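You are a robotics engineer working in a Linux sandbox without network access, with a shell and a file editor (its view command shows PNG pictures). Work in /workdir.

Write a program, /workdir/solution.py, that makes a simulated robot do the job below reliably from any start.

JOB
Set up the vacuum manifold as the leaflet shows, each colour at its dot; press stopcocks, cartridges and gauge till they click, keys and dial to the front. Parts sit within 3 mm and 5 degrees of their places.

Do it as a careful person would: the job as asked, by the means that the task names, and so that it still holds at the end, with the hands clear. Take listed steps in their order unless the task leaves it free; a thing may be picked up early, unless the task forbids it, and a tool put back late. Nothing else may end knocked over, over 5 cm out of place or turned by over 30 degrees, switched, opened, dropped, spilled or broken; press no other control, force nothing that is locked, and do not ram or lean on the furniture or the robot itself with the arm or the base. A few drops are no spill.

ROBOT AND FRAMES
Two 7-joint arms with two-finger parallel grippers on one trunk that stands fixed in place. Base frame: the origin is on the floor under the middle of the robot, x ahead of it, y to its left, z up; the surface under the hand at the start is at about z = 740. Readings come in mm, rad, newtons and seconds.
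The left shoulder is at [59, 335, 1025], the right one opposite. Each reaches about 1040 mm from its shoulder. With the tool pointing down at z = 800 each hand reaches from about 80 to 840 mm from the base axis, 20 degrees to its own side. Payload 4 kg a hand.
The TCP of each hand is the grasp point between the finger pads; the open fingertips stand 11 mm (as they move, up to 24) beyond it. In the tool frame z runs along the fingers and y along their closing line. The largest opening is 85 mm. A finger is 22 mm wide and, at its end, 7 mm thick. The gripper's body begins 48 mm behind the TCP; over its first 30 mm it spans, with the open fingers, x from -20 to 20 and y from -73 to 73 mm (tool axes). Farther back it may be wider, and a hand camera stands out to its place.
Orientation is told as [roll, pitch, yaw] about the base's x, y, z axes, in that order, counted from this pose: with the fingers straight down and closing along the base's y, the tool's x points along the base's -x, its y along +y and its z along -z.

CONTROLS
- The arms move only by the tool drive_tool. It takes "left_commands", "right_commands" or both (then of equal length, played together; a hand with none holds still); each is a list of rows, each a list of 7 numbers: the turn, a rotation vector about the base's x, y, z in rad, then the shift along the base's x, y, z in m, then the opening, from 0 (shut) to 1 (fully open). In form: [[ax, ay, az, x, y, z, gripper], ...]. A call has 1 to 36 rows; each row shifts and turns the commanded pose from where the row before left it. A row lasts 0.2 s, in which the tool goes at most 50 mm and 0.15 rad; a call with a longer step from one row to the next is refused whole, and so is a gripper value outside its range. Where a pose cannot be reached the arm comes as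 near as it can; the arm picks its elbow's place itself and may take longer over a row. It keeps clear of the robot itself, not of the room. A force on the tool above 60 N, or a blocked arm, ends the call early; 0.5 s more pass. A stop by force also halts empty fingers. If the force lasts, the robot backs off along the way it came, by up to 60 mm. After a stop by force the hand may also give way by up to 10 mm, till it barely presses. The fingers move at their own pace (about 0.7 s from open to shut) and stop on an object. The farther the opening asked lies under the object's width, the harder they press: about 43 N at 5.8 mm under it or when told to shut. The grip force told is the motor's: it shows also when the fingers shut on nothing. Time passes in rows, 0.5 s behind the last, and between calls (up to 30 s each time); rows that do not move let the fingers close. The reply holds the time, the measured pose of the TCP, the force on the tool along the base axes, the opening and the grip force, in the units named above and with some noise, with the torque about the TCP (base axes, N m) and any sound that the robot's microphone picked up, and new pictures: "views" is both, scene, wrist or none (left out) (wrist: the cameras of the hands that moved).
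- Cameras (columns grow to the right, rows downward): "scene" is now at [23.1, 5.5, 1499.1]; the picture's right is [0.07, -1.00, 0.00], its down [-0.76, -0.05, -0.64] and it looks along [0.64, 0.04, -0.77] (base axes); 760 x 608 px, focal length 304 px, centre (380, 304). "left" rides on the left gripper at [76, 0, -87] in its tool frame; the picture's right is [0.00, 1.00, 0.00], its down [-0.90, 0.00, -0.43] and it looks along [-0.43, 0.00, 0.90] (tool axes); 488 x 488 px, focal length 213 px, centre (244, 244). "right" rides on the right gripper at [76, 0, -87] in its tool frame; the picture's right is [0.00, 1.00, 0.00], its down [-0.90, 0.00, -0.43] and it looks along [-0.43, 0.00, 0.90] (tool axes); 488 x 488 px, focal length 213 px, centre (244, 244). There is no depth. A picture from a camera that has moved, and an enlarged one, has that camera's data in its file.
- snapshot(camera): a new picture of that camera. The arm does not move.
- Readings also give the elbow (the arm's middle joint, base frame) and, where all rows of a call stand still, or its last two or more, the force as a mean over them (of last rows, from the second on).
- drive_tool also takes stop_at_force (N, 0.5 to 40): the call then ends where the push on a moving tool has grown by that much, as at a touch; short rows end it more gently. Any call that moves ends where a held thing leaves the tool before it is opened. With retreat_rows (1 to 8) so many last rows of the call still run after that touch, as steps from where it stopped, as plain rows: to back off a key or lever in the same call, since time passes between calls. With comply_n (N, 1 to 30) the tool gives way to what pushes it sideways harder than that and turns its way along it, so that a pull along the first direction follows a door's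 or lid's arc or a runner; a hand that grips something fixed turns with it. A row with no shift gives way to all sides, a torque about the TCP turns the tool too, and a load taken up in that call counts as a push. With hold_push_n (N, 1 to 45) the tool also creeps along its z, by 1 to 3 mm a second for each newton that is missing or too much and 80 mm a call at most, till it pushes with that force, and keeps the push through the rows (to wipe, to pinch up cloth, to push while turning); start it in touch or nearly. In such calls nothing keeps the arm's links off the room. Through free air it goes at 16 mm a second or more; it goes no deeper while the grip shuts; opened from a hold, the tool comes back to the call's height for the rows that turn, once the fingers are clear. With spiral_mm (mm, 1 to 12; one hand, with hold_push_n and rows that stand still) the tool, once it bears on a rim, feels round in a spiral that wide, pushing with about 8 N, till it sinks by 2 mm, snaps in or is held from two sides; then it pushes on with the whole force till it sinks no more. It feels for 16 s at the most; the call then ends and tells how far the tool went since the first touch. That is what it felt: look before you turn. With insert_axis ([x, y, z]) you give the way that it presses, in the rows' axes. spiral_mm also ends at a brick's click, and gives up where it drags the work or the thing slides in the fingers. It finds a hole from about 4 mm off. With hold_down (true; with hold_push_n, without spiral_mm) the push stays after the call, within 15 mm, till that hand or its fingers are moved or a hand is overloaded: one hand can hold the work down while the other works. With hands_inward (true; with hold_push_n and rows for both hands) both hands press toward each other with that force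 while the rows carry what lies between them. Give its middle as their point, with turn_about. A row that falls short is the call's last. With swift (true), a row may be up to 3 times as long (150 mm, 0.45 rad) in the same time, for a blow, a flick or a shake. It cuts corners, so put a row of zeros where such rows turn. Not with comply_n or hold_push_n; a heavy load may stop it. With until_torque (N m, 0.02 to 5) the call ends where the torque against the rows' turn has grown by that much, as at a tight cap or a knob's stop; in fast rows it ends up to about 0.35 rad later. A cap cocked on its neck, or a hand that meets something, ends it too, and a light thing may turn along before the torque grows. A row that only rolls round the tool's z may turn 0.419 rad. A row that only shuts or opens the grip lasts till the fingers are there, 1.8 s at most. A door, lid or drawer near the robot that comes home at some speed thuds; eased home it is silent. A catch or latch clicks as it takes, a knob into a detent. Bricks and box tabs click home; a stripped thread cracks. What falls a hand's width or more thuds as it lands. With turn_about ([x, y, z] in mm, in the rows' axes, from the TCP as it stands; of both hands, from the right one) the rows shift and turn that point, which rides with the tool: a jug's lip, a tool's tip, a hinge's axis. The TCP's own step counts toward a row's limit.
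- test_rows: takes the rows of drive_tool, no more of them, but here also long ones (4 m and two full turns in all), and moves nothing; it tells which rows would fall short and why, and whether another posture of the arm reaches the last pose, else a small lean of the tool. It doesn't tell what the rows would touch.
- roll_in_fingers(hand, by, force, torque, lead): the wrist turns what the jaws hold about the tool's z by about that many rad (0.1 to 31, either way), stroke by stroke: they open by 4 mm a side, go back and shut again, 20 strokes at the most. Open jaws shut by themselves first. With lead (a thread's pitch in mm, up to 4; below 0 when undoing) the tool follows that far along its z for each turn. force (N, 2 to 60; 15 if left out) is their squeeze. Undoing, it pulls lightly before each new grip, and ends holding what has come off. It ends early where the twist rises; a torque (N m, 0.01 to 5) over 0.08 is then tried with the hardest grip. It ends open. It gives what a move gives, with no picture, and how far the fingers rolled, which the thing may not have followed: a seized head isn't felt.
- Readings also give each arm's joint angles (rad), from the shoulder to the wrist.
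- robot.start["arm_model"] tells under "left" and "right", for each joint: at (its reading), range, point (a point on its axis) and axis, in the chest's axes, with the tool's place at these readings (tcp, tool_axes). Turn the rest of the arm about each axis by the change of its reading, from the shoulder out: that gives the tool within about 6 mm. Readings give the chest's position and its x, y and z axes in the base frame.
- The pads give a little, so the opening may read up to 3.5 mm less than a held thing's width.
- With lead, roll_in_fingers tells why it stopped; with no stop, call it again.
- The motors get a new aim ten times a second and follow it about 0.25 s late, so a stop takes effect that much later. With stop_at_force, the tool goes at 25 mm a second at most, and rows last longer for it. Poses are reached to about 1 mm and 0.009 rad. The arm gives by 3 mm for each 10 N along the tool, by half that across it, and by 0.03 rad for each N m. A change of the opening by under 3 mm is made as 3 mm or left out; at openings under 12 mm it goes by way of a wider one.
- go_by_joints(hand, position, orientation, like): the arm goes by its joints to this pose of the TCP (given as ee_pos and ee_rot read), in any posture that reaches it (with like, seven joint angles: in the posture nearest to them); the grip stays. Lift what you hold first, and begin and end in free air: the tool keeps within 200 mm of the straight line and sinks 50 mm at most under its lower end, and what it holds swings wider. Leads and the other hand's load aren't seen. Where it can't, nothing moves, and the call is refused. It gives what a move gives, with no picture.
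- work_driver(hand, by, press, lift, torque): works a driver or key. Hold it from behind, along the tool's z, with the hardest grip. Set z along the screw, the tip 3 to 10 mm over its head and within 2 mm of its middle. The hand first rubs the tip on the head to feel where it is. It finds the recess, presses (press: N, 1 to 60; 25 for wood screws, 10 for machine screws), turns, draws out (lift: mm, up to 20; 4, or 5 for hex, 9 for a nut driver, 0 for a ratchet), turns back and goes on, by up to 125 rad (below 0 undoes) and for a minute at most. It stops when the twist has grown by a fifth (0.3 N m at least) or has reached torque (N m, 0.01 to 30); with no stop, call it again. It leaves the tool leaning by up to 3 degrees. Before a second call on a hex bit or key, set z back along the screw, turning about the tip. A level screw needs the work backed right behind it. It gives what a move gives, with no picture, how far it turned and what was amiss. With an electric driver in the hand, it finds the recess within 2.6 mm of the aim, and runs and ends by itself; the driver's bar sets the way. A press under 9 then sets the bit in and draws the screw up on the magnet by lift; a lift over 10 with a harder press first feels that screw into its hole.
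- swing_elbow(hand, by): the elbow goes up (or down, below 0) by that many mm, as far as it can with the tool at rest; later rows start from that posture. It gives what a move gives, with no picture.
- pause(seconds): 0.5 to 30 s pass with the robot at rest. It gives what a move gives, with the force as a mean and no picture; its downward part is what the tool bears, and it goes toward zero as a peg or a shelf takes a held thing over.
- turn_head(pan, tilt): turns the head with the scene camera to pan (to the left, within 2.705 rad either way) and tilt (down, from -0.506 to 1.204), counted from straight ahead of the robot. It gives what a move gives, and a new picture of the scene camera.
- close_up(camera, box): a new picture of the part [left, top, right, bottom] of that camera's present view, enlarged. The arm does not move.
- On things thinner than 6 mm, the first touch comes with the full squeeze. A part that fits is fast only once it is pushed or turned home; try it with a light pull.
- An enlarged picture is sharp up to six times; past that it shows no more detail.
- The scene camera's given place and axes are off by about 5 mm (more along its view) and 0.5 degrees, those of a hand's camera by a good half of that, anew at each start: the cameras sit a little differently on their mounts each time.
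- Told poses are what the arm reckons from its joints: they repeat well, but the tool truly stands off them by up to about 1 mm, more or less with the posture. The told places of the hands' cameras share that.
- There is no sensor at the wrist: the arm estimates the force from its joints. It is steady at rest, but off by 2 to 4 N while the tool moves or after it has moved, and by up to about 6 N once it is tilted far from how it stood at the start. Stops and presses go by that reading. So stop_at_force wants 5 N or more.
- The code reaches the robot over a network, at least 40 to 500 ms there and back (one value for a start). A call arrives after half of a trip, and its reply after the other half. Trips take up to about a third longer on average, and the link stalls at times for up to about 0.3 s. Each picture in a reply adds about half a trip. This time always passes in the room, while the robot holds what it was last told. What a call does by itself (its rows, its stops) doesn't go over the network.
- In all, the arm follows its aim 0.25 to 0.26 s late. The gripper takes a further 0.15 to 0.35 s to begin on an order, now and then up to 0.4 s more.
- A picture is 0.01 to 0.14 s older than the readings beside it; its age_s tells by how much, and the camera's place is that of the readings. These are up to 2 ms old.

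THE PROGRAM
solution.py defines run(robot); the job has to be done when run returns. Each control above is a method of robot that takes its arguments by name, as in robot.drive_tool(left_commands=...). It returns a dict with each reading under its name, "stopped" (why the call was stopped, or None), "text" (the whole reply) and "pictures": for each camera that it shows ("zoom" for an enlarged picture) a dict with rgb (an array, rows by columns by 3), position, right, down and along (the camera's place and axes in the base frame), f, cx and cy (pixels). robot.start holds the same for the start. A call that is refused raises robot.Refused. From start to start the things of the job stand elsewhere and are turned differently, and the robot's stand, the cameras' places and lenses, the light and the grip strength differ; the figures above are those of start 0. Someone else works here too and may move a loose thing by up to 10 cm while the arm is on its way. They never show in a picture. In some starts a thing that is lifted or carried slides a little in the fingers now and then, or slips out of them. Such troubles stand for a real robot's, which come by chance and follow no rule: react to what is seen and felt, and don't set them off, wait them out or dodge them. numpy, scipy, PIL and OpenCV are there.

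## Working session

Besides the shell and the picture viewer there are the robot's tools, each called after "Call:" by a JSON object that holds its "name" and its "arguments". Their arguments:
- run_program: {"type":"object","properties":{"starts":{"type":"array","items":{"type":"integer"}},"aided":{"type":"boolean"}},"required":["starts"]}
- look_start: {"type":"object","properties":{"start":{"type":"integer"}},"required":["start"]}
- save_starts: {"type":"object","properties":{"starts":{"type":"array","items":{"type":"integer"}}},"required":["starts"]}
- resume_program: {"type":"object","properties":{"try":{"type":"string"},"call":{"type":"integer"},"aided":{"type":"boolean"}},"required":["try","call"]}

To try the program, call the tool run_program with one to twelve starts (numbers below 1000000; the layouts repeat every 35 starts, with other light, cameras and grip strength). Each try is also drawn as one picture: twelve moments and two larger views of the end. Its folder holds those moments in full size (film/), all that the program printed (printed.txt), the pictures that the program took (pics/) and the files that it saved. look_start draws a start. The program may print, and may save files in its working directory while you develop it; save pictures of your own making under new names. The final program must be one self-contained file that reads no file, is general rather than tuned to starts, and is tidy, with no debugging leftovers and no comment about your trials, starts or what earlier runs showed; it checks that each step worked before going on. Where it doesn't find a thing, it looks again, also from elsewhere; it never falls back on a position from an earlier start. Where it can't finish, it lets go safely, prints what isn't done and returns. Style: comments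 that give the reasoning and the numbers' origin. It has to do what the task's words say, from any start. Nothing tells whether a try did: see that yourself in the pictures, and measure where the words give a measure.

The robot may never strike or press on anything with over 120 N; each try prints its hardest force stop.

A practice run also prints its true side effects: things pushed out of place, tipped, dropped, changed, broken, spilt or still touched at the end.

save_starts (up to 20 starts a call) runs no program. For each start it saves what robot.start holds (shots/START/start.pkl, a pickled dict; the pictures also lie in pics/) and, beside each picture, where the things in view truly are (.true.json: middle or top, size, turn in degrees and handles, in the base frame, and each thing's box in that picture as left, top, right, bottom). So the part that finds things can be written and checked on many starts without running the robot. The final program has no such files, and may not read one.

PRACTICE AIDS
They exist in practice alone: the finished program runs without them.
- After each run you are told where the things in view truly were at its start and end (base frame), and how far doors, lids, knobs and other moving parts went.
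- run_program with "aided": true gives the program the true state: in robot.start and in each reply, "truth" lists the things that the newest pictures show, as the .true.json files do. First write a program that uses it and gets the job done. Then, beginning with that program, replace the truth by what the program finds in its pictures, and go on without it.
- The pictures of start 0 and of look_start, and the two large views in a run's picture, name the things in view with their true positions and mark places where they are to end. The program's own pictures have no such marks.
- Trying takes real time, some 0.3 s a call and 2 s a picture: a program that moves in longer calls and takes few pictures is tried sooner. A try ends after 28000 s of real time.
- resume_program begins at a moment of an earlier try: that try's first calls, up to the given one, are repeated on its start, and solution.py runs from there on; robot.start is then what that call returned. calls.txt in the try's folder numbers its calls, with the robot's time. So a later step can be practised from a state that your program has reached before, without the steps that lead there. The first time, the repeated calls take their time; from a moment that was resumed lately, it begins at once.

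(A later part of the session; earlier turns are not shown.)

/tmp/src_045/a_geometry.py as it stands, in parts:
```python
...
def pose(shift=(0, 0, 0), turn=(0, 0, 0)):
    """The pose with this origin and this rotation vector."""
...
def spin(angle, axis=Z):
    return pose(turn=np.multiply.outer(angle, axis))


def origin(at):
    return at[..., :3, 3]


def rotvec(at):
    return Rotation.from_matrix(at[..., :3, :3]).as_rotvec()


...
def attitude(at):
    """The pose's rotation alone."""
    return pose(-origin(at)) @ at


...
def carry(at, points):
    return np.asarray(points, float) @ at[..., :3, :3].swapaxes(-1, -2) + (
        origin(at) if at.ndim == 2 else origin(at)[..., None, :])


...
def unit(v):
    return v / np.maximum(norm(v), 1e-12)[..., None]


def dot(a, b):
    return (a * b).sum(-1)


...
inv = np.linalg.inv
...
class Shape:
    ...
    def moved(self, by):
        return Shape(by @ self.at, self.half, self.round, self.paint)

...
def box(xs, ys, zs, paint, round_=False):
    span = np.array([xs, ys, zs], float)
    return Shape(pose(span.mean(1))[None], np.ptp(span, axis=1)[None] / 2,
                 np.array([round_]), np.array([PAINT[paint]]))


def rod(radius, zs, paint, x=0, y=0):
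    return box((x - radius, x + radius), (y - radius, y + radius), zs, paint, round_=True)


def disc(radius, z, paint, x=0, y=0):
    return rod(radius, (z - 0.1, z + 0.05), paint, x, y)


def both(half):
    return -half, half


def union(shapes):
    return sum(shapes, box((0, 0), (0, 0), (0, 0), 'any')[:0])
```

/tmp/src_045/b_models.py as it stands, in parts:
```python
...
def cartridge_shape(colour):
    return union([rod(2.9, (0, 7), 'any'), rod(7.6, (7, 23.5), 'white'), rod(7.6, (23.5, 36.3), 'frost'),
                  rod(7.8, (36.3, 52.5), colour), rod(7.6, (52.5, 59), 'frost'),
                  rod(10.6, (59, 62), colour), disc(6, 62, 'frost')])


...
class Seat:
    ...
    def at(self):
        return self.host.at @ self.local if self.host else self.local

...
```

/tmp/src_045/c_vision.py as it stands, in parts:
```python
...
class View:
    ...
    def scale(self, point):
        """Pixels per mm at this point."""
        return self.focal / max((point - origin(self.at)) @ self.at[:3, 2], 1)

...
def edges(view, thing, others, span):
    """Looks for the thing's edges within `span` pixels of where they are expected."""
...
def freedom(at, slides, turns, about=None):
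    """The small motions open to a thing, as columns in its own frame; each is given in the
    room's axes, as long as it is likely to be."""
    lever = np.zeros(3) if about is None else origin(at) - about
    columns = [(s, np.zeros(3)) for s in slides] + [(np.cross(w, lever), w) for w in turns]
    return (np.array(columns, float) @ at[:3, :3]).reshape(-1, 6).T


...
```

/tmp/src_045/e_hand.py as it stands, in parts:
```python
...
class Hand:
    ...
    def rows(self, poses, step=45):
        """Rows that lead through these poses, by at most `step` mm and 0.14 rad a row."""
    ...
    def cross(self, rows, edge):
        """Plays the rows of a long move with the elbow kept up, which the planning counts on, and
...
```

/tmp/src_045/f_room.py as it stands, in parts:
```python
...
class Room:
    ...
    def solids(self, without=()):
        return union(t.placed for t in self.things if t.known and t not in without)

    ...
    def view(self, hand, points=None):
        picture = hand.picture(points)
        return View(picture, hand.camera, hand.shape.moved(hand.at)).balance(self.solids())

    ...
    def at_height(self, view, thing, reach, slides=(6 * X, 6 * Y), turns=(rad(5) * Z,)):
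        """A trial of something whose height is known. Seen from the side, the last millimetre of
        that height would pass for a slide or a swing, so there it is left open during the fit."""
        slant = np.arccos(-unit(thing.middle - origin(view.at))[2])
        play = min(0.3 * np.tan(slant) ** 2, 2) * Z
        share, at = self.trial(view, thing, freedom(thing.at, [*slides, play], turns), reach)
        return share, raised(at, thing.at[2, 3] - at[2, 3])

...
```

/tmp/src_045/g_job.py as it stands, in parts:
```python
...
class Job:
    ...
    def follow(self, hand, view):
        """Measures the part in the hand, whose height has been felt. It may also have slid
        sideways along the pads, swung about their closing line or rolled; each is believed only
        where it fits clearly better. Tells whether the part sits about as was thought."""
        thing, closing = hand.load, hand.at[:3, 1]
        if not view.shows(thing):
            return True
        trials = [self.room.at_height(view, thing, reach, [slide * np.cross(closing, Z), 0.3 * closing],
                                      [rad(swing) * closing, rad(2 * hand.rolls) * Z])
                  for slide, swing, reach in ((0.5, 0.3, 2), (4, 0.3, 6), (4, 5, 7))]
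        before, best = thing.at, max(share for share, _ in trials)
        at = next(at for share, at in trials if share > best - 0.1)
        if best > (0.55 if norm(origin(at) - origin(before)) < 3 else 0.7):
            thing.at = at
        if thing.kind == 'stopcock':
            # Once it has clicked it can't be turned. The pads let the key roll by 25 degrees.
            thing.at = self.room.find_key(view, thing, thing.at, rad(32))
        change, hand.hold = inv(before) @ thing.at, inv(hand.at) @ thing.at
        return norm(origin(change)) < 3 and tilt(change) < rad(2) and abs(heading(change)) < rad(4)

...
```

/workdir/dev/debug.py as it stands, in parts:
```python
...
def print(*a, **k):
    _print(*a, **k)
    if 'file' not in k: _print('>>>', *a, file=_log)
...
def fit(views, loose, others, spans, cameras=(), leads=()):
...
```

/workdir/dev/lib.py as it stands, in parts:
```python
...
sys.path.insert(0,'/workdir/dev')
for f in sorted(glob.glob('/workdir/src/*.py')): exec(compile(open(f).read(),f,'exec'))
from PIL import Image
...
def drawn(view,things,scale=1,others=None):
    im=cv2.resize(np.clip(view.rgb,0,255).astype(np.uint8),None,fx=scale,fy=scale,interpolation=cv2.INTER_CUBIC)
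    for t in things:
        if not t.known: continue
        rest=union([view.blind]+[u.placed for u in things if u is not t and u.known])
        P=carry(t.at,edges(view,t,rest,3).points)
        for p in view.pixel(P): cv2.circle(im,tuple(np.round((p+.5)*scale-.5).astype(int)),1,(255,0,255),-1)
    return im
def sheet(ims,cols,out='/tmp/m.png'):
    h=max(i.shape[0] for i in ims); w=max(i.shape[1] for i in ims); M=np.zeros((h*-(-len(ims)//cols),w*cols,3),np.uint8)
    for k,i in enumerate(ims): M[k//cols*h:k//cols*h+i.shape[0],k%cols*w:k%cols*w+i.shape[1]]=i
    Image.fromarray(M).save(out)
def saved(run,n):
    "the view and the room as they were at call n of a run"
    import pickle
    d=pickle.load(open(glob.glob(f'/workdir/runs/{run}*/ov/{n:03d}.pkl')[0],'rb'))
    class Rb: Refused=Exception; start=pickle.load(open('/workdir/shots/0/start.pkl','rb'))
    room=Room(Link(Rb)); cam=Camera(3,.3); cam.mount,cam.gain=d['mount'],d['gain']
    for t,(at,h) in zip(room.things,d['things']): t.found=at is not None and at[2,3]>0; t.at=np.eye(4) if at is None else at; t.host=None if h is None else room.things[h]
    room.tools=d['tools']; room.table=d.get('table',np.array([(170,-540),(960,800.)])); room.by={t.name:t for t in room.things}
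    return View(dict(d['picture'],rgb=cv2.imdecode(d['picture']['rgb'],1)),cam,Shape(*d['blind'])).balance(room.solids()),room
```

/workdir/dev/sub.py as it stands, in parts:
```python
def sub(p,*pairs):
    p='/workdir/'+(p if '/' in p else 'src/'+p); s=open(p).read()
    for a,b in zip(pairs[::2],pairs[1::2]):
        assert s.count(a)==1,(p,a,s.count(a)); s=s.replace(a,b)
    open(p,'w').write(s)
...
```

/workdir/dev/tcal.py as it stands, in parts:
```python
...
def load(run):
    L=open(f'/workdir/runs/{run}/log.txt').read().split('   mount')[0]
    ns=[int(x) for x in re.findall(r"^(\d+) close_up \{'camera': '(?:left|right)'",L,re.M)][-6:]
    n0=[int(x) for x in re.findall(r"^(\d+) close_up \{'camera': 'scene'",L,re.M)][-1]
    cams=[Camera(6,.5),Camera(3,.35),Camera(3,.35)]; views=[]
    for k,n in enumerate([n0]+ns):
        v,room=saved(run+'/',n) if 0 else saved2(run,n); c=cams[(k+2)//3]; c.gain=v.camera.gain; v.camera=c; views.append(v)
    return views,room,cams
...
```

```bash
cd /workdir && python3 - <<'E'
import json,glob
for f in sorted(glob.glob('shots/[0-3]/pics/*scene.true.json')+glob.glob('shots/[0-3]/*scene*.true.json'))[:2]:
    d=json.load(open(f)); d=d.get('things',d) if isinstance(d,dict) else d
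    for u in d:
        if 'red' in u['name'] or 'block' in u['name']: print({k:v for k,v in u.items() if k!='box'})
E
grep -n -B3 -A3 "fit \(yellow\|green\|red\) cartridge" runs/045_start7/log.txt | grep -E "close_up|== (feel|pick|check|install)" | cut -c1-90 | head -40; sed -n 1,58p src/b_models.py
```

```text
{'name': 'red catch vial', 'centre': [768.0, -178.0, 766.0], 'size': [18.0, 18.0, 52.0], 'yaw': -8.0, 'tilt': 0, 'foot_top_z': [740.0, 792.0]}
{'name': 'red luer stopcock', 'centre': [602.0, -95.0, 765.0], 'size': [14.0, 24.0, 32.0], 'yaw': -95.0, 'tilt': 0, 'foot_top_z': [748.0, 781.0]}
{'name': 'red silica cartridge', 'centre': [697.0, -345.0, 780.0], 'size': [21.0, 20.0, 62.0], 'yaw': -94.0, 'tilt': 0, 'foot_top_z': [748.0, 811.0]}
{'name': 'red catch vial', 'centre': [709.0, 159.0, 766.0], 'size': [18.0, 18.0, 52.0], 'yaw': -130.0, 'tilt': 0, 'foot_top_z': [740.0, 792.0]}
{'name': 'red luer stopcock', 'centre': [458.0, -134.0, 765.0], 'size': [14.0, 24.0, 32.0], 'yaw': -112.0, 'tilt': 0, 'foot_top_z': [748.0, 781.0]}
{'name': 'red silica cartridge', 'centre': [649.0, -266.0, 780.0], 'size': [21.0, 20.0, 62.0], 'yaw': -92.0, 'tilt': 0, 'foot_top_z': [748.0, 811.0]}
1331-615 close_up {'camera': 'right', 'box': [151, 142, 313, 304]}
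1338-619 close_up {'camera': 'right', 'box': [145, 224, 307, 386]}
1357-630 close_up {'camera': 'right', 'box': [137, 202, 315, 380]}
1398-== install yellow cartridge cpu126
1399-== pick yellow cartridge cpu126
1410-656 close_up {'camera': 'right', 'box': [153, 139, 315, 301]}
1417-660 close_up {'camera': 'right', 'box': [149, 225, 311, 387]}
1434-669 close_up {'camera': 'right', 'box': [137, 203, 315, 381]}
1474-== install red cartridge cpu129
1475-== pick red cartridge cpu129
1495-701 close_up {'camera': 'right', 'box': [160, 137, 322, 299]}
1502-705 close_up {'camera': 'right', 'box': [160, 224, 322, 386]}
1518-713 close_up {'camera': 'right', 'box': [138, 202, 315, 379]}
1554-== check plate cpu132

# -------------------------------------------------------------------- things
# All sizes were measured on the parts. Each part has its origin under its middle (or at its
# tip), z up, and its front (dots, key, dial) toward -y.

TABLE_Z = 740
COLOURS = ('red', 'yellow', 'green', 'blue', 'black')     # the leaflet's order, from the left
STATION = {colour: -88.2 + 34 * i for i, colour in enumerate(COLOURS)}
GAUGE_STATION = 90
RACK_TOP = 15.5
# The racks by their lengths: the holes for stopcocks and gauge, and those for cartridges.
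SLOTS = {273: [*(-100.2 + 42 * np.arange(5)), 111.8], 242: -84.0 + 42 * np.arange(5)}
# How far a part goes into its seat: the height at which a miss stops it.
ENTRY = {'vial': 18, 'chamber': 7, 'plate': 5, 'stopcock': 7, 'gauge': 8.5, 'cartridge': 7}
PUSH_FITS = {'stopcock': 1.2, 'gauge': 1.2, 'cartridge': 3.3}   # how proud each stands till it clicks
ROUND = ('vial', 'cartridge')
LEAFLET_LEAN = rad(25)


def base_shape():
    shapes = [box(both(135), both(55), (0, 14), 'slate'),
              box(both(107.5), both(23.5), (14, 21), 'black'),
              box((-104.3, 66), both(15), (21, 39), 'white'),
              box((135, 155), (16, 24), (3, 11), 'any')]
    for colour, x in STATION.items():
        shapes += [disc(9.2, 39, 'hole', x), disc(7.9, 14.3, 'white', x, -42),
                   disc(6, 14.4, colour, x, -42)]
    return union(shapes)


def chamber_shape():
    # The rim shows about three times as strongly as a wall, so it counts as two more panes.
    return union(wall for zs in ((0, 70), (69.8, 70), (69.8, 70)) for side in (1, -1) for wall in (
        box(both(113), (24 * side, 29 * side), zs, 'glass'),
        box((108 * side, 113 * side), both(24), zs, 'glass')))


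def plate_shape():
    shapes = [box(both(113), both(29), (5, 17), 'white'), box(both(107), both(23), (0, 5), 'any'),
              rod(8.6, (17, 28), 'brass', GAUGE_STATION), disc(6, 28, 'any', GAUGE_STATION)]
    for colour, x in STATION.items():
        shapes += [rod(6.5, (17, 26), colour, x), disc(4.5, 26, 'any', x),
                   disc(4.8, 17.2, colour, x, -20.6)]
    return union(shapes)


def vial_shape(colour):
    # The thick round glass scatters what is behind it, so it looks frosted.
    return union([rod(9, (0, 27.9), 'frost'), rod(9.1, (27.9, 45.7), colour), rod(9, (45.7, 52), 'frost')])


def stopcock_shape(colour):
    return union([rod(2.9, (0, 7), 'any'), rod(6.8, (7, 23), 'white'),
                  rod(6.8, (23, 31.9), colour), disc(4.5, 31.9, 'any'),
                  box(both(2), (-16.7, -9.9), (9.3, 24.8), colour),
                  rod(3.3, (6, 9.9), colour).moved(pose(16.5 * Z, np.pi / 2 * X))])
```

```bash
cd /workdir && cat > /tmp/v.py <<'E'
import sys; sys.path.insert(0,'/workdir/dev')
from lib import *
ims=[]
for n,name in ((656,'yellow cartridge'),(660,'yellow cartridge'),(705,'red cartridge')):
    v,room=saved('045_start7',n); t=room.by[name]
    print(origin(t.at))
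    t.at=pose({'y':(689,-239,748.5),'r':(713,-320,748.5)}[name[0]])
    ims.append(drawn(v,[t],1))
sheet(ims,3)
E
python3 /tmp/v.py
```

```text
[ 688.9  -239.06  748.5 ]
[ 688.27 -239.55  748.5 ]
[ 712.42 -317.97  748.5 ]
```

View /tmp/m.png

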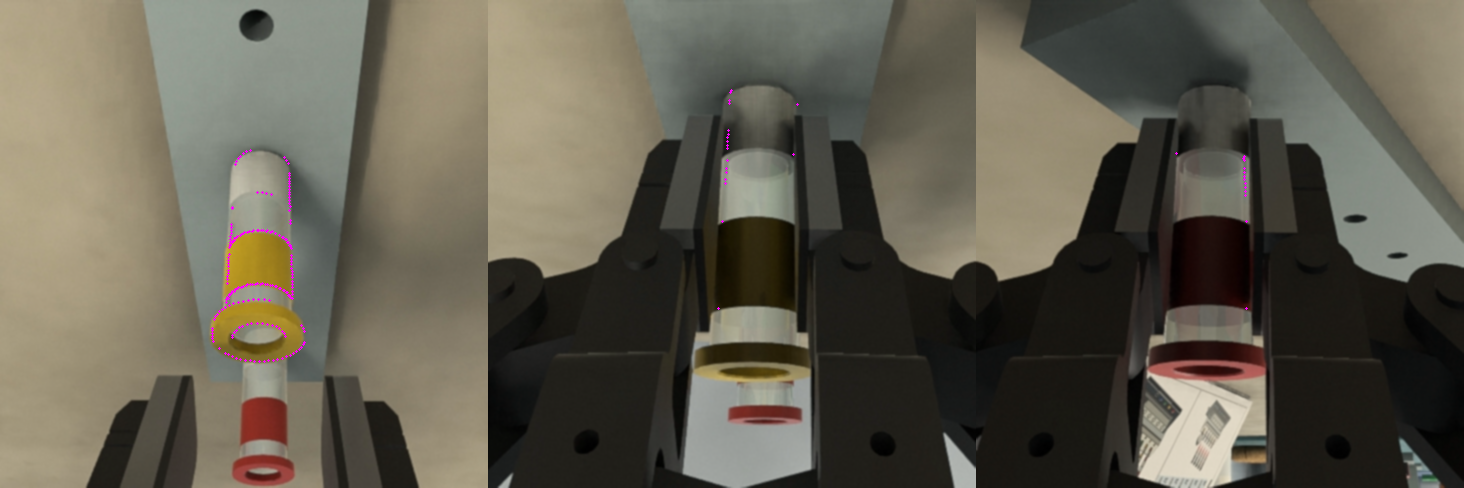

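```bash
cd /workdir && cat > /tmp/cm.py <<'E'
import sys,re,json,pickle; sys.path.insert(0,'/workdir/dev')
from lib import *
items=[]
for f in sorted(glob.glob('/workdir/runs/04[45]_start*/log.txt')):
    run=f.split('/')[3]; phase=None; cur=None; k=0
    for l in open(f):
        if l.startswith('== install'): cur=l.split('cpu')[0][11:].strip()
        if l.startswith('== ') and l.split()[1] in('pick','approach','feel','enter','check','push_home','survey'): phase=l.split()[1]; k=0
        m=re.match(r"(\d+) (close_up|snapshot) \{'camera': '(left|right)'",l)
        if m: view=int(m[1]),m[3]; k+=1; seen=False
        if not cur or not cur.endswith('cartridge') or phase!='pick' or cur.startswith('black'): continue
        m=re.match(r'   fit (.*) q(\S+) d .* at \[([^\]]*)\].*err \[([^\]]*)\]',l)
        if m and m[1]==cur and not seen and k in (2,3):
            seen=True
            items.append((run,view[0],view[1],cur,k,np.array(m[3].split(),float)-np.array(m[4].split(),float)-0.5*Z))
print(len(items))
pickle.dump(items,open('/tmp/cm_items.pkl','wb'))
E
python3 /tmp/cm.py; sed -n '/^def edges/,/^def freedom/p' src/c_vision.py
```

```text
170
def edges(view, thing, others, span):
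    """Looks for the thing's edges within `span` pixels of where they are expected."""
    eye, shape, scale = origin(view.at), thing.placed, view.scale(origin(thing.at))
    points, ways, curves = shape.outline(eye, 4 / scale)
    q = view.pixel(points)
    points, ways, curves, q = (a[view.inside(q)] for a in (points, ways, curves, q))
    if not len(q):
        return Sighting(view, thing, points, points, np.zeros(0), 0)
    along = unit(view.pixel(points + 0.01 * ways) - q)
    across = along[:, ::-1] * (-1, 1)
    # An edge counts if nothing hides it and its two sides should differ in colour.
    scene = shape + view.within(others + view.blind, q.min(0) - 2, q.max(0) + 2)
    depth, paint, colour = (np.split(a, 2) for a in scene.cast(
        eye, view.rays(np.vstack([q + 1.5 * across, q - 1.5 * across]))))
    contrast = colour[0] - colour[1]
    bulge = np.sqrt(3 * curves / scale) / np.maximum(norm(np.cross(ways, unit(points - eye))), 0.1)
    use = ((np.minimum(*depth) > norm(points - eye) - 1 - 5 / scale - bulge) & (norm(contrast) > 10)
           & ~np.isin(paint, [PAINT['any'], PAINT['hand']]).any(0))
    # Glass bends and mirrors what is behind it: of such things only a band's edges, and a flat
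    # pane's against the table, are quite as modelled.
    plain = (np.isin(paint, PAINT.get(thing.colour)).any(0)
             | np.isin(paint, [PAINT['table'], PAINT['glass']]).all(0))
    worth = use * np.where(plain | (thing.kind not in ('vial', 'chamber')), 1, 0.15)
    # Points on parallel edges err alike, so each direction counts as 20 readings at the most.
    direction = abs(ways @ thing.at[:3, :3]).argmax(1)
    worth *= 20 / np.maximum(np.bincount(direction, worth, 3), 20)[direction]
    points, q, along, across, contrast, worth = (
        a[use] for a in (points, q, along, across, contrast, worth))
    if not len(q):
        return Sighting(view, thing, points, points, worth, 0)
    steps = np.arange(-span - 1, span + 2)
    line = q[:, None] + steps[:, None] * across[:, None]
    profile = sum(cv2.remap(view.rgb, (line + k * along[:, None]).astype(np.float32), None,
                            cv2.INTER_LINEAR, borderMode=cv2.BORDER_REPLICATE)
                  for k in (-1.2, 0, 1.2)) / 3
    slope = np.gradient(dot(profile, unit(contrast)[:, None]), axis=1)[:, 1:-1]
    before, here, after = slope[:, :-2], slope[:, 1:-1], slope[:, 2:]
    merit = np.where((here >= before) & (here >= after), np.sqrt(np.maximum(here, 0)), 0)
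    pick = np.arange(len(q)), (merit * np.exp(-(steps[2:-2] / span) ** 2 / 0.72)).argmax(1)
    before, here, after = before[pick], here[pick], after[pick]
    offset = steps[2:-2][pick[1]] + np.clip(
        0.5 * (before - after) / np.minimum(before - 2 * here + after, -1e-6), -0.5, 0.5)
    seen = (merit[pick] > 0) & (here > np.maximum(1, 0.04 * norm(contrast)))
    q = q + offset[:, None] * across
    normals = unit(np.cross(view.rays(q), view.rays(q + along)))
    return Sighting(view, thing, carry(inv(thing.at), points[seen]), normals[seen] @ view.at[:3, :3],
                    worth[seen], worth.sum())


def freedom(at, slides, turns, about=None):
```

```bash
cd /workdir && cat > /tmp/cm2.py <<'E'
import sys,re,json,pickle; sys.path.insert(0,'/workdir/dev')
from lib import *
items=pickle.load(open('/tmp/cm_items.pkl','rb'))
out=[]
for run,n,side,name,k,true in items:
    v,room=saved(run+'/',n) if False else saved(run,n) if len(glob.glob(f'/workdir/runs/{run}*'))==1 else (None,None)
    if v is None: continue
    t=room.by[name]; t.at=pose(true); rest=room.solids([t])
    q=fit([v],{t:freedom(t.at,2*np.eye(3),[rad(.1)*Z])},rest,(14,10,6,4))[t]
    s=edges(v,t,rest,4)
    nw=s.normals@v.at[:3,:3].T      # world
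    miss=dot(carry(pose(true),s[2])-origin(v.at),nw)
    out.append((run,n,k,q,s[2],nw,miss,s.worth,origin(t.at)-true,origin(v.at)-true))
pickle.dump(out,open('/tmp/cm_out.pkl','wb')); print(len(out))
E
time python3 /tmp/cm2.py; cat > /tmp/cm3.py <<'E'
import pickle,numpy as np
np.set_printoptions(precision=2,suppress=True,linewidth=200)
out=[o for o in pickle.load(open('/tmp/cm_out.pkl','rb')) if o[3]>0.45]
levels=[7,23.5,36.3,52.5,59,62]; radii=[6,7.6,7.8,10.6]
names=[f'z{z}' for z in levels]+['r6','rwhite','rfrost','rband','rflange']
N=len(names); rows=[]
for i,(run,n,k,q,P,nw,miss,w,d,eye) in enumerate(out):
    r=np.hypot(P[:,0],P[:,1]); J=np.zeros((len(P),N+3*len(out)),np.float32)
    for j,z in enumerate(levels): J[:,j]=nw[:,2]*(abs(P[:,2]-z)<0.02)
    rad=(nw[:,:2]*P[:,:2]).sum(1)/r
    for j,m in enumerate([abs(r-6)<.05,(abs(r-7.6)<.05)&(P[:,2]<23.4),(abs(r-7.6)<.05)&(P[:,2]>=23.4),abs(r-7.8)<.05,abs(r-10.6)<.05]): J[:,6+j]=rad*m
    J[:,N+3*i:N+3*i+3]=nw
    rows.append((J,miss,w))
J,m,w=(np.concatenate(a) for a in zip(*rows))
x=np.r_[np.zeros(N),np.concatenate([o[8] for o in out])]
for it in range(12):
    res=m+J@x; W=w/(0.12**2+res**2)
    A=J.T*W@J+np.diag([1/4]*N+[1,1,2]*len(out))*3; x=-np.linalg.solve(A,J.T@(W*m))
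print(len(out),dict(zip(names,x[:N].round(2).tolist())))
print('n',dict(zip(names,(abs(J[:,:N])>0).sum(0).tolist())))
res=m+J@x
for j,nm in enumerate(names): print(nm,np.percentile(abs(res[abs(J[:,j])>0.3]),[50,80]) if (abs(J[:,j])>0.3).any() else '',end='; ')
D=x[N:].reshape(-1,3)
for k in (2,3):
    s=[i for i,o in enumerate(out) if o[2]==k]; h=np.array([out[i][9][:2]/np.hypot(*out[i][9][:2]) for i in s]); d0=np.array([out[i][8] for i in s])
    print('\n',k,'before',(d0[:,:2]*h).sum(1).mean().round(2),d0[:,2].mean().round(2),'after',(D[s,:2]*h).sum(1).mean().round(2),(D[s,:2]*h).sum(1).std().round(2),D[s,2].mean().round(2))
E
python3 /tmp/cm3.py
```

```text
162
155 {'z7': 1.53, 'z23.5': 0.72, 'z36.3': 0.81, 'z52.5': 0.61, 'z59': 0.54, 'z62': 0.57, 'r6': 0.0, 'rwhite': 0.38, 'rfrost': 0.13, 'rband': 0.05, 'rflange': -0.15}
n {'z7': 2976, 'z23.5': 2766, 'z36.3': 5733, 'z52.5': 6119, 'z59': 2015, 'z62': 3792, 'r6': 1580, 'rwhite': 5880, 'rfrost': 10443, 'rband': 9234, 'rflange': 6125}
z7 [0.13 0.26]; z23.5 [0.58 0.71]; z36.3 [0.05 0.11]; z52.5 [0.05 0.11]; z59 [0.04 0.09]; z62 [0.04 0.1 ]; r6 [0.11 0.23]; rwhite [0.14 0.3 ]; rfrost [0.18 0.5 ]; rband [0.09 0.26]; rflange [0.04 0.11]; 
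 2 before -0.48 0.23 after -0.05 0.69 0.11

 3 before -1.31 0.88 after -0.14 0.62 0.5
real	0m16.601s
user	0m15.654s
sys	0m0.941s
```

```bash
cd /workdir && python3 - <<'E'
exec(open('/workdir/dev/sub.py').read())
sub('b_models.py', """    return union([rod(2.9, (0, 7), 'any'), rod(7.6, (7, 23.5), 'white'), rod(7.6, (23.5, 36.3), 'frost'),
                  rod(7.8, (36.3, 52.5), colour), rod(7.6, (52.5, 59), 'frost'),
                  rod(10.6, (59, 62), colour), disc(6, 62, 'frost')])
""", """    return union([rod(2.9, (0, 8.4), 'any'), rod(7.9, (8.4, 24.2), 'white'), rod(7.7, (24.2, 37.1), 'frost'),
                  rod(7.85, (37.1, 53.1), colour), rod(7.7, (53.1, 59.5), 'frost'),
                  rod(10.45, (59.5, 62.5), colour), disc(6, 62.5, 'frost')])
""")
E
cat > /tmp/cm4.py <<'E'
import sys,re,json,pickle; sys.path.insert(0,'/workdir/dev')
from lib import *
items=pickle.load(open('/tmp/cm_items.pkl','rb'))
R={2:[],3:[]}
for run,n,side,name,k,true in items:
    if len(glob.glob(f'/workdir/runs/{run}*'))>1: continue
    v,room=saved(run,n); t=room.by[name]; t.at=pose(true)
    q,at=room.at_height(v,t,3,[X,Y],[rad(.1)*Z]) if k==3 else room.at_height(v,t,3.5)
    h=unit((origin(v.at)-true)*(1,1,0)); R[k].append((q,(origin(at)-true)@h,(origin(at)-true)@np.cross(Z,h)))
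for k in R: print(k,np.mean(R[k],0),np.std(R[k],0))
E
python3 /tmp/cm4.py; for k in stopcock gauge vial; do python3 /tmp/en3.py '04[2-5]' $k; done; grep -n "cartridge" src/d_plan.py
```

```text
2 [0.74 0.13 0.24] [0.14 0.87 0.96]
3 [ 0.61 -0.08  0.25] [0.1  0.82 0.9 ]
-30 pick 1 stopcock 8 err [-0.8 -0.4 -0.5] +- [ 0.6  0.6  0. ] d [-0.4  0.8  0. ] q 8.5
-30 pick 3 stopcock 16 err [ 0.  -0.1  0.2] +- [ 0.8  0.8  0.5] d [ 0.7  0.1  0.7] q 8.0
-30 approach 1 plate 11 err [ 1.2 -0.1  0.1] +- [ 0.9  0.6  0.3] d [ 1.1 -0.3  0. ] q 7.8
-30 feel 1 plate 10 err [ 1.  -0.   0.1] +- [ 1.   0.6  0.2] d [-0.1  0.   0. ] q 7.7
-30 feel 1 stopcock 8 err [ 1.2  0.3  0.8] +- [ 1.   0.8  0.6] d [-0.  -0.1  1. ] q 7.3
0 pick 1 stopcock 163 err [-0.5 -0.1 -0.5] +- [ 0.9  1.3  0. ] d [-0.4 -0.7  0. ] q 8.3
0 pick 3 stopcock 328 err [-0.5 -0.1 -0.5] +- [ 0.9  0.9  0.1] d [-0.  -0.1  0. ] q 8.2
0 approach 1 plate 165 err [ 0.2 -0.1 -0. ] +- [ 0.8  0.8  0.1] d [ 0.  -0.1 -0. ] q 7.6
0 feel 1 plate 167 err [ 0.2 -0.1  0. ] +- [ 0.8  0.7  0.1] d [ 0.1  0.  -0. ] q 7.3
0 feel 1 stopcock 175 err [-0.6 -0.2 -0.4] +- [ 1.1  0.9  0.4] d [ 0. -0.  0.] q 7.6
+ pick 3 stopcock 6 err [-0.8  0.2 -0.5] +- [ 0.6  0.9  0. ] d [ 0.  -0.1  0. ] q 8.1
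+ approach 1 plate 5 err [-0.1  0.2  0. ] +- [ 0.6  0.8  0. ] d [-0.4  0.7  0. ] q 6.9
-30 approach 1 plate 26 err [ 0.4  0.4 -0. ] +- [ 1.2  1.4  0.3] d [ 0.3  0.2 -0. ] q 7.4
-30 feel 1 plate 25 err [ 0.7  0.3 -0. ] +- [ 1.2  1.3  0.4] d [ 0.  -0.1 -0. ] q 7.4
0 approach 1 plate 14 err [-0.  -0.1 -0. ] +- [ 1.3  0.6  0.2] d [ 0.3 -0.4 -0. ] q 7.0
0 feel 1 plate 15 err [-0.1 -0.3 -0. ] +- [ 1.3  0.6  0.3] d [-0.  -0.  -0.1] q 7.1
<-35 pick 1 vial 20 err [-0.1 -0.1 -0.1] +- [ 0.9  0.9  0.1] d [ 1.1  0.3 -0.1] q 8.9
<-35 pick 2 vial 17 err [ 0.6 -0.1  0.4] +- [ 1.4  0.7  0.3] d [ 0.6 -0.1  0.4] q 8.9
<-35 pick 3 vial 17 err [ 0.9 -0.2  0.6] +- [ 1.   0.9  0.4] d [ 0.3 -0.3  0.6] q 7.8
<-35 feel 1 vial 17 err [ 1.  -0.3  0.6] +- [ 0.8  0.6  0.4] d [ 0.1  0.1  0.7] q 8.8
-30 pick 1 vial 43 err [-0.1  0.1 -0. ] +- [ 1.   1.1  0. ] d [ 1.   0.7 -0. ] q 8.9
-30 pick 2 vial 45 err [ 0.2  0.   0.3] +- [ 1.2  1.   0.3] d [ 0.2  0.1  0.3] q 8.9
-30 pick 3 vial 43 err [ 0.8 -0.1  0.9] +- [ 1.   1.2  0.6] d [ 0.5 -0.1  0.9] q 7.9
-30 feel 1 vial 41 err [ 0.7 -0.3  0.5] +- [ 1.3  1.1  0.7] d [ 0.1 -0.   0.7] q 8.3
0 pick 1 vial 93 err [-0.1 -0.  -0. ] +- [ 0.7  0.8  0. ] d [-0.6  0.1 -0. ] q 9.1
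0 pick 2 vial 86 err [-0.1 -0.   0. ] +- [ 0.8  0.7  0. ] d [ 0.  -0.1  0. ] q 8.9
0 pick 3 vial 94 err [-0.2 -0.2  0. ] +- [ 0.8  0.9  0.1] d [-0.1 -0.1  0. ] q 8.0
0 feel 1 vial 100 err [-0.1 -0.1 -0.2] +- [ 1.   0.8  0.3] d [ 0.1  0.   0. ] q 8.3
+ pick 1 vial 9 err [-0.4 -0.1  0. ] +- [ 1.   1.4  0. ] d [-1.3 -0.3  0. ] q 9.0
+ pick 3 vial 7 err [-0.2 -0.3  0. ] +- [ 1.5  0.6  0. ] d [-0.1 -0.6  0. ] q 8.6
84:    'cartridge': [Grip((0, 0, 15), (15, 27), ANY_WAY, 0, LEANS[abs(LEANS) > rad(29)], 5.5),
150:         'cartridge': lying_grips(62, 9, (36, 26), ((30, None), (8, None), (62, (20.8, 28))), (15, 27)),
```

```bash
cd /workdir && python3 -W ignore /tmp/en2.py '04[3-5]' stopcock;python3 -W ignore /tmp/en2.py '04[3-5]' gauge; cat > /tmp/t.py <<'E'
import sys; sys.path.insert(0,'/workdir/dev')
from lib import *
for n in (232,249):
    v,room=saved('045_start7',n); t=room.plate; closing=room.tools[0][:3,1]
    for slide,swing,roll,reach in ((0.5,.3,2,2),(4,.3,2,6),(4,5,2,7),(4,5,6,7),(4,5,6,14),(2,2,6,14)):
        q,at=room.at_height(v,t,reach,[slide*np.cross(closing,Z),0.3*closing],[rad(swing)*closing,rad(roll)*Z])
        print(n,slide,swing,roll,reach,round(q,2),origin(at)-origin(t.at),np.degrees(rotvec(at@inv(t.at))), v.scale(t.middle))
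    home=t.at; port=carry(home,(13.8,0,0))
    for r in (-16,-8,8,16):
        t.at=spin(rad(r),Z,port)@home if False else pose(port)@spin(rad(r))@pose(-port)@home
        q,at=room.at_height(v,t,7,[4*np.cross(closing,Z),0.3*closing],[rad(5)*closing,rad(3)*Z])
        print(n,'start',r,round(q,2),origin(at)-origin(home),np.degrees(rotvec(at@inv(home))))
E
python3 /tmp/t.py; sed -n 55,125p src/d_plan.py
```

```text
l -35 -10 8 rim 0 fin [0.3 0.2] [0.4 0.3] rel [0.  0.5] [0.9 0.6]
l -10 10 91 rim 0 fin [-0.2 -0. ] [0.6 0.4] rel [-0.6 -0.2] [0.5 0.5]
l 10 35 6 rim 0 fin [-0.7  0.1] [0.7 0.9] rel [-0.8 -0.5] [0.2 0.2]
r -35 -10 2 rim 0 fin [ 0.2 -0.2] [0.2 0. ] rel [0.2 0.3] [0.6 0. ]
r -10 10 28 rim 0 fin [-0.3  0.1] [1.3 0.4] rel [-0.7  0.1] [0.4 0.4]
232 0.5 0.3 2 2 0.29 [ 0.25 -0.38  0.  ] [ 0.06 -0.1   0.25] 1.5994692273090565
232 4 0.3 2 6 0.36 [0.76 0.13 0.  ] [ 0.04 -0.07 -2.73] 1.5994692273090565
232 4 5 2 7 0.54 [ 0.07 -0.36  0.  ] [ 0.36 -0.61 -5.26] 1.5994692273090565
232 4 5 6 7 0.8 [-0.01 -0.85  0.  ] [ 0.54 -0.92 -6.17] 1.5994692273090565
232 4 5 6 14 0.84 [ 0.09 -0.84  0.  ] [ 0.69 -1.17 -6.23] 1.5994692273090565
232 2 2 6 14 0.84 [ 0.08 -0.85  0.  ] [ 0.68 -1.14 -6.23] 1.5994692273090565
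232 start -16 0.29 [-1.64 -2.74  0.  ] [  0.95  -1.18 -11.17]
232 start -8 0.83 [-0.03 -1.05  0.  ] [ 0.66 -0.95 -6.33]
232 start 8 0.16 [2.44 2.69 0.  ] [ 0.88 -1.75  5.74]
232 start 16 0.12 [0.83 3.2  0.  ] [-0.58  1.38 16.37]
249 0.5 0.3 2 2 0.29 [ 0.13 -0.29  0.  ] [-0.01  0.02 -1.05] 1.6099333501351534
249 4 0.3 2 6 0.34 [0.2  0.02 0.  ] [-0.06  0.1  -3.64] 1.6099333501351534
249 4 5 2 7 0.34 [ 0.21 -0.05  0.  ] [-0.17  0.29 -3.8 ] 1.6099333501351534
249 4 5 6 7 0.33 [ 0.19 -0.1   0.  ] [-0.17  0.3  -3.94] 1.6099333501351534
249 4 5 6 14 0.89 [-0.41 -1.03  0.  ] [ 0.49 -0.83 -7.81] 1.6099333501351534
249 2 2 6 14 0.89 [-0.41 -1.03  0.  ] [ 0.48 -0.82 -7.82] 1.6099333501351534
249 start -16 0.9 [-0.46 -1.23  0.  ] [ 0.62 -0.79 -7.93]
249 start -8 0.9 [-0.45 -1.16  0.  ] [ 0.55 -0.81 -7.86]
249 start 8 0.18 [2.53 2.72 0.  ] [ 0.68 -1.38  7.87]
249 start 16 0.11 [0.26 2.98 0.  ] [-0.13  0.31 17.95]

def pinches(width, bearings, leans, depth):
    """Tool poses that pinch the z axis, with the fingertips' lowest corner at height 0.
    A leaning pad is set so that the axis enters it within `depth` of that height."""
    side = np.where(leans < 0, -1.0, 1.0)[:, None]
    aside = np.minimum(11 * np.cos(leans), depth / np.maximum(np.tan(abs(leans)), 1e-6))[:, None]
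    corner = -11 * side * X + finger_reach(width) * Z
    tools = pose(side * aside * X) @ spin(leans, Y) @ DOWN @ pose(-corner)
    return (spin(bearings)[:, None] @ tools).reshape(-1, 4, 4)


ACROSS, ALONG, ANY_WAY = rad([0, 180]), rad([90, 270]), circle(24)
LEANS = rad(np.arange(-52.5, 53, 7.5))
# `spot` is where the fingertips end, in the part's frame: as deep as leaves them clear of its
# seat. `widths` are the opening when holding and when coming or going. In a grip that is not
# `firm` the part swings when it is pushed.
Grip = namedtuple('Grip', 'spot widths bearings cost leans depth firm', defaults=(0, LEANS, 2, True))
GRIPS = {
    'vial': [Grip((0, 0, 28), (18, 26), ANY_WAY), Grip((0, 0, 38), (18, 26), ANY_WAY, 1)],
    'chamber': [Grip((x, 0, 45), (58, 66), ACROSS, abs(x) / 15) for x in (0, -20, 20, -40, 40)],
    'plate': [Grip((x, 0, 6.8), (58, 66), ACROSS, abs(x) / 15) for x in (0, -20, 20, -40, 40)] + [
        Grip((STATION['blue'], 0, 18.8), (13, 21), ANY_WAY, 4)],
    # The key is too narrow to bear a pad. The fingers go beside it, and open only so far as
    # the next station leaves room; else they take the collar above it.
    'stopcock': [Grip((0, 0, 12), (13.6, 18.5), ALONG),
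                 Grip((0, 0, 25.8), (13.6, 21), ANY_WAY, 1, depth=0.5, firm=False)],
    'gauge': [Grip((0, 0, 32), (16, 24), ACROSS), Grip((0, 0, 33), (44, 52), ALONG, 2)],
    # From a lean of 30 degrees on, the pads pass under the flange and hold the barrel along
    # 20 mm; else they meet the flange alone.
    'cartridge': [Grip((0, 0, 15), (15, 27), ANY_WAY, 0, LEANS[abs(LEANS) > rad(29)], 5.5),
                  Grip((0, 0, 22), (15, 27), ANY_WAY, 0.5, LEANS[abs(LEANS) > rad(44)], 5.5),
                  Grip((0, 0, 45), (20.8, 28), ANY_WAY, firm=False)]}
# Tool poses in a part's frame, with the grip and the cost of each.
Options = namedtuple('Options', 'tools grips costs')


def spread(grips):
    """All the tool poses that these grips allow."""
    groups = [pose(g.spot) @ pinches(g.widths[0], g.bearings, g.leans, g.depth) for g in grips]
    grips = [grip for grip, group in zip(grips, groups) for _ in group]
    return Options(np.concatenate(groups), grips, np.array([grip.cost for grip in grips], float))


def poor_sight(kind, tools):
    """A cost on grasps in which the camera doesn't see the part's foot, or a stopcock's key."""
    _, behind, above = unit(carry(tools, [LENS])[:, 0]).T
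    # The gauge's case hides its foot up to 35 degrees off its axis. The collar hides a third of
    # the key from 25 degrees behind it, and all of it from 45.
    need = {'gauge': 38, 'plate': 0, 'chamber': 0}.get(kind, 25)
    return (np.clip((rad(need) - np.arccos(above)) / rad(12), 0, 1.5)
            + np.clip((np.arcsin(behind) - rad(25)) / rad(6), 0, 4) * (kind == 'stopcock'))


@lru_cache
def upright_grasps(kind):
    tools, grips, costs = spread(GRIPS[kind])
    return Options(tools, grips, costs + poor_sight(kind, tools))


def for_pushing(options):
    """The options with a cost on weak grips that outweighs a stopover."""
    return options._replace(costs=options.costs + [11 * (not grip.firm) for grip in options.grips])


def pokes(thing):
    """Ways to press on a part's top: flat with shut fingers, or else with the edge of the
    fingertips, held 6 mm apart so that they bear on the rim and not in the bore."""
    top = (0, 0, thing.height)
    return spread([Grip(top, (0, 0), ANY_WAY, 0, rad([0]), 1),
                   Grip(top, (6, 6), ANY_WAY, 2, rad([-30, -15, 15, 30]), 0)])
Traceback (most recent call last):
  File "/tmp/en2.py", line 29, in <module>
    e=re.findall(r'fit %s %s q(\S+) .*err \[([^\]]*)\]'%tuple(name),pre.split('== feel')[-1]); pe=re.findall(r'fit plate q.*err \[([^\]]*)\]',pre.split('== feel')[-1])
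                 ~~~~~~~~~~~~~~~~~~~~~~~~~~~~~~~~~~~~~~^~~~~~~~~~~~
TypeError: not enough arguments for format string
```

```bash
cd /workdir && python3 - <<'E'
exec(open('/workdir/dev/sub.py').read())
sub('g_job.py', """        trials = [self.room.at_height(view, thing, reach, [slide * np.cross(closing, Z), 0.3 * closing],
                                      [rad(swing) * closing, rad(2 * hand.rolls) * Z])
                  for slide, swing, reach in ((0.5, 0.3, 2), (4, 0.3, 6), (4, 5, 7))]
""", """        far = 7 if thing.small or not hand.rolls else 15    # a roll of 8 degrees, at the plate's ends
        trials = [self.room.at_height(view, thing, reach, [slide * np.cross(closing, Z), 0.3 * closing],
                                      [rad(swing) * closing, rad(max(swing, 2) * hand.rolls) * Z])
                  for slide, swing, reach in ((0.5, 0.3, 2), (4, 0.3, 6), (4, 5, far))]
""")
E
sed -e "s/endswith('cartridge')/endswith(sys.argv[1])/; s/-0.5\*Z))/-(origin_off(cur))))/; s/^items=\[\]/items=[]\ndef origin_off(c): return 0*Z/" /tmp/cm.py > /tmp/vm.py; python3 /tmp/vm.py vial; python3 /tmp/cm2.py; sed -e "s/^levels=.*/levels=[0,27.9,45.7,52]/; s/\['r6','rwhite','rfrost','rband','rflange'\]/['rfrost','rband']/; s/enumerate(\[abs(r-6).*\]): J\[:,6+j\]/enumerate([abs(r-9)<.03,abs(r-9.1)<.03]): J[:,4+j]/" /tmp/cm3.py > /tmp/vm3.py; python3 /tmp/vm3.py; grep -n "def small" -A3 src/*.py; grep -n "small" src/b_models.py
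```

```text
146
138
138 {'z0': 0.76, 'z27.9': 0.24, 'z45.7': 0.38, 'z52': 0.44, 'rfrost': 0.03, 'rband': -0.03}
n {'z0': 1554, 'z27.9': 5835, 'z45.7': 5839, 'z52': 4370, 'rfrost': 17245, 'rband': 8097}
z0 [0.28 0.56]; z27.9 [0.03 0.06]; z45.7 [0.03 0.06]; z52 [0.11 0.21]; rfrost [0.12 0.52]; rband [0.04 0.09]; 
 2 before 0.35 0.58 after 0.16 0.81 0.03

 3 before 0.35 0.55 after -0.03 0.73 -0.02
src/b_models.py:134:    def small(self):
src/b_models.py-135-        return self.size < 100
src/b_models.py-136-
src/b_models.py-137-    @property
134:    def small(self):
174:        if not upright or not self.small:
195:        """What the seat is measured by: its host, unless that is small or of glass."""
```

```bash
cd /workdir && python3 - <<'E'
exec(open('/workdir/dev/sub.py').read())
sub('b_models.py', """    return union([rod(9, (0, 27.9), 'frost'), rod(9.1, (27.9, 45.7), colour), rod(9, (45.7, 52), 'frost')])
""", """    return union([rod(9, (0, 28.1), 'frost'), rod(9.07, (28.1, 46.1), colour), rod(9, (46.1, 52.3), 'frost')])
""")
E
sed -i 's/k in (2,3)/k in (3,4)/' /tmp/vm.py; python3 /tmp/vm.py stopcock; cat > /tmp/sm2.py <<'E'
import sys,re,json,pickle; sys.path.insert(0,'/workdir/dev')
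from lib import *
items=pickle.load(open('/tmp/cm_items.pkl','rb'))
out=[]
for run,n,side,name,k,true in items:
    if len(glob.glob(f'/workdir/runs/{run}*'))>1: continue
    v,room=saved(run,n); t=room.by[name]; true[2]=748.5; T=t.at=pose(true)@attitude(t.at); rest=room.solids([t])
    q=fit([v],{t:freedom(t.at,2*np.eye(3),[rad(.1)*Z])},rest,(14,10,6,4))[t]
    s=edges(v,t,rest,4)
    nw=s.normals@v.at[:3,:3].T
    miss=dot(carry(T,s[2])-origin(v.at),nw); R=T[:3,:3]
    out.append((run,n,k-1,q,s[2],nw@R,miss,s.worth,(origin(t.at)-true)@R,(origin(v.at)-true)@R))
pickle.dump(out,open('/tmp/cm_out.pkl','wb')); print(len(out), np.mean([o[8] for o in out],0))
E
python3 /tmp/sm2.py; python3 - <<'E'
s=open('/tmp/cm3.py').read()
import re
s=re.sub(r"levels=.*","levels=[7,23,31.9,9.3,24.8]",s).replace("['r6','rwhite','rfrost','rband','rflange']","['rwhite','rcollar','keyx','keyfront','keyback']")
a=s.index("    for j,m in enumerate(["); b=s.index("    J[:,N+3*i")
s=s[:a]+"""    body=abs(r-6.8)<.03; key=(P[:,1]<-9.8)&(abs(abs(P[:,0])-2)<.02)
    J[:,5]=rad*body*(P[:,2]<22.9); J[:,6]=rad*body*(P[:,2]>=22.9); J[:,7]=key*nw[:,0]*np.sign(P[:,0]); J[:,8]=nw[:,1]*(abs(P[:,1]+16.7)<.02); J[:,9]=nw[:,1]*(abs(P[:,1]+9.9)<.02)
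"""+s[b:]+"print(D.mean(0))\n"
open('/tmp/sm3.py','w').write(s)
E
python3 /tmp/sm3.py
```

```text
218
208 [ 0.04 -0.12  0.8 ]
208 {'z7': 0.84, 'z23': 0.67, 'z31.9': 0.75, 'z9.3': 0.89, 'z24.8': 0.43, 'rwhite': 0.09, 'rcollar': -0.04, 'keyx': -0.06, 'keyfront': -0.18, 'keyback': -0.33}
n {'z7': 2975, 'z23': 6566, 'z31.9': 5461, 'z9.3': 463, 'z24.8': 2948, 'rwhite': 6846, 'rcollar': 13642, 'keyx': 4382, 'keyfront': 2578, 'keyback': 627}
z7 [0.05 0.11]; z23 [0.03 0.05]; z31.9 [0.04 0.09]; z9.3 [0.09 0.32]; z24.8 [0.07 0.18]; rwhite [0.06 0.19]; rcollar [0.04 0.1 ]; keyx [0.12 0.28]; keyfront [0.07 0.18]; keyback [0.17 0.41]; 
 2 before -0.19 0.61 after -0.15 0.79 -0.0

 3 before 0.03 0.99 after -0.07 0.77 0.15
[ 0.08 -0.08  0.07]
```

```bash
cd /workdir && python3 /tmp/dev_dummy 2>/dev/null; cat dev/tkey2.py | head -30; python3 - <<'E'
exec(open('/workdir/dev/sub.py').read())
sub('b_models.py', """    return union([rod(2.9, (0, 7), 'any'), rod(6.8, (7, 23), 'white'),
                  rod(6.8, (23, 31.9), colour), disc(4.5, 31.9, 'any'),
                  box(both(2), (-16.7, -9.9), (9.3, 24.8), colour),
                  rod(3.3, (6, 9.9), colour).moved(pose(16.5 * Z, np.pi / 2 * X))])
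""", """    return union([rod(2.9, (0, 7.7), 'any'), rod(6.8, (7.7, 23.6), 'white'),
                  rod(6.8, (23.6, 32.5), colour), disc(4.5, 32.5, 'any'),
                  box(both(2), (-16.8, -10.1), (9.9, 25.3), colour),
                  rod(3.3, (6, 10.1), colour).moved(pose(17.3 * Z, np.pi / 2 * X))])
""")
E
grep -n "31\.9\|(62\|, 62\| 52\b" src/*.py | cut -c1-150
```

```text
import sys,pickle; sys.path.insert(0,'/workdir/dev'); from lib import *
variants={'old':Room.find_key}
exec(open(sys.argv[1]).read())
C=pickle.load(open('/tmp/keycases.pkl','rb')); only=sys.argv[2] if len(sys.argv)>2 else ''
E={k:[] for k in variants}
for run,n,name,true,home in C:
    if only not in name: continue
    v,room=saved(run,n); t=room.by[name]
    if run=='044_start45' and 'black' in name:
        h=np.degrees(heading(room.tools[0]))
        if n==381: h0=h
        true={381:-91.5,387:-91.5+h-h0,412:-114.5,418:-100.5}[n]
    if abs(np.degrees(np.arcsin(unit(carry(inv(home),origin(v.at)))[1])))<15: continue
    ref=np.degrees(heading(home)) if true is None else true
    ref+={('043_start12',312):-12,('044_start36',348):-21,('042_start5',349):27}.get((run,n),0)
    row={}
    for k,f in variants.items():
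        errs=[]
        for off in (0,-11,20):
            start=home@spin(rad(ref+off)-heading(home)); t.at=start
            errs.append(np.degrees(wrapped(heading(f(room,v,t,start,rad(32)))-rad(ref))))
        row[k]=np.array(errs); E[k].append(errs)
    if max(abs(r).max() for r in row.values())>4:
        print(run[:3],run[9:],n,name[:5],'behind %3.0f'%np.degrees(np.arcsin(unit(carry(inv(home),origin(v.at)))[1])),'T' if true is not None else ' ',*[f'{k} {np.round(r).astype(int)}' for k,r in row.items()])
for k,e in E.items(): e=abs(np.array(e)); print(k,'n>3.5',(e>3.5).sum(0),'n>6',(e>6).sum(0),'rms(<6)',np.sqrt((e[e<6]**2).mean()).round(2))
src/a_geometry.py:98:    'white': (205, 203, 195), 'slate': (62, 66, 72), 'grey': (120, 132, 130),
src/b_models.py:49:    return union([rod(9, (0, 28.1), 'frost'), rod(9.07, (28.1, 46.1), colour), rod(9, (46.1, 52.3), 'frost')])
src/b_models.py:62:                  rod(10.45, (59.5, 62.5), colour), disc(6, 62.5, 'frost')])
src/b_models.py:104:        box((-56, -30), both(22), (-128, -79), 'hand'), box((62, 102), both(17), (-122, -92), 'hand'),
src/d_plan.py:81:    'gauge': [Grip((0, 0, 32), (16, 24), ACROSS), Grip((0, 0, 33), (44, 52), ALONG, 2)],
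src/d_plan.py:139:    slants = rad([-52.5, -45, -37.5, 37.5, 45, 52.5])
src/d_plan.py:149:         'stopcock': lying_grips(31.9, 6.8, (28.5, 30, 31.5), ((17, None), (37, None), BY_TIP), (13.6, 21)),
src/d_plan.py:150:         'cartridge': lying_grips(62, 9, (36, 26), ((30, None), (8, None), (62, (20.8, 28))), (15, 27)),
src/d_plan.py:151:         'gauge': lying_grips(65.6, 8, (43.6,), ((43.6, None),), (44, 52)),
```

```bash
cd /workdir && echo "" > /tmp/v0.py && time python3 dev/tkey2.py /tmp/v0.py | tail -8; mkdir -p /tmp/oldtest && cp src/b_models.py /tmp/b_new.py && cp /tmp/src_045/b_models.py src/b_models.py && python3 dev/tkey2.py /tmp/v0.py | tail -8; cp /tmp/b_new.py src/b_models.py
```

```text
042 1 295 yello behind  39 T old [ 0 -9 51]
042 5 413 blue  behind  23 T old [ 0 -3 20]
044 45 412 black behind  19 T old [5 4 8]
044 45 418 black behind  23 T old [4 3 9]
old n>3.5 [3 2 5] n>6 [0 1 4] rms(<6) 1.04
041 3 279 green behind  31 T old [-4 -3 20]
042 5 413 blue  behind  23 T old [ 0 -1 20]
044 45 412 black behind  19 T old [3 3 6]
044 45 418 black behind  23 T old [3 3 4]
old n>3.5 [1 1 4] n>6 [0 0 3] rms(<6) 0.99
real	1m47.165s
user	1m43.577s
sys	0m3.150s
```

```bash
cd /workdir && sed -i 's/^    row={}$/    t.at=home@spin(rad(ref)-heading(home)); home=room.at_height(v,t,2,[X,Y],[rad(.1)*Z])[1]\n    row={}/' dev/tkey2.py && mkdir -p /tmp/alt && rm -rf /tmp/alt/* && cp -r dev /tmp/alt/dev && cp -r src /tmp/alt/src && cp /tmp/src_045/b_models.py /tmp/alt/src/ && sed -i "s#/workdir/src#/tmp/alt/src#" /tmp/alt/dev/lib.py && sed -i "s#/workdir/dev#/tmp/alt/dev#" /tmp/alt/dev/tkey2.py /tmp/alt/dev/lib.py && (OMP_NUM_THREADS=1 python3 /tmp/alt/dev/tkey2.py /tmp/v0.py > /tmp/k_old.txt & OMP_NUM_THREADS=1 python3 dev/tkey2.py /tmp/v0.py > /tmp/k_new.txt; wait); echo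 OLD; cat /tmp/k_old.txt; echo NEW; cat /tmp/k_new.txt
```

```text
OLD
041 3 274 green behind  30 T old [-3 -2 20]
041 3 279 green behind  31 T old [-4 -3 20]
042 5 413 blue  behind  23 T old [-2 -1 20]
044 45 412 black behind  24 T old [4 4 6]
044 45 418 black behind  25 T old [3 3 4]
old n>3.5 [2 1 6] n>6 [0 0 3] rms(<6) 0.98
NEW
041 3 279 green behind  31 T old [-4 -3 20]
042 1 295 yello behind  38 T old [ 1  1 51]
042 5 413 blue  behind  23 T old [-2 -3 20]
044 45 412 black behind  24 T old [4 4 5]
044 45 418 black behind  24 T old [3 3 5]
old n>3.5 [2 1 5] n>6 [0 0 3] rms(<6) 0.96
```

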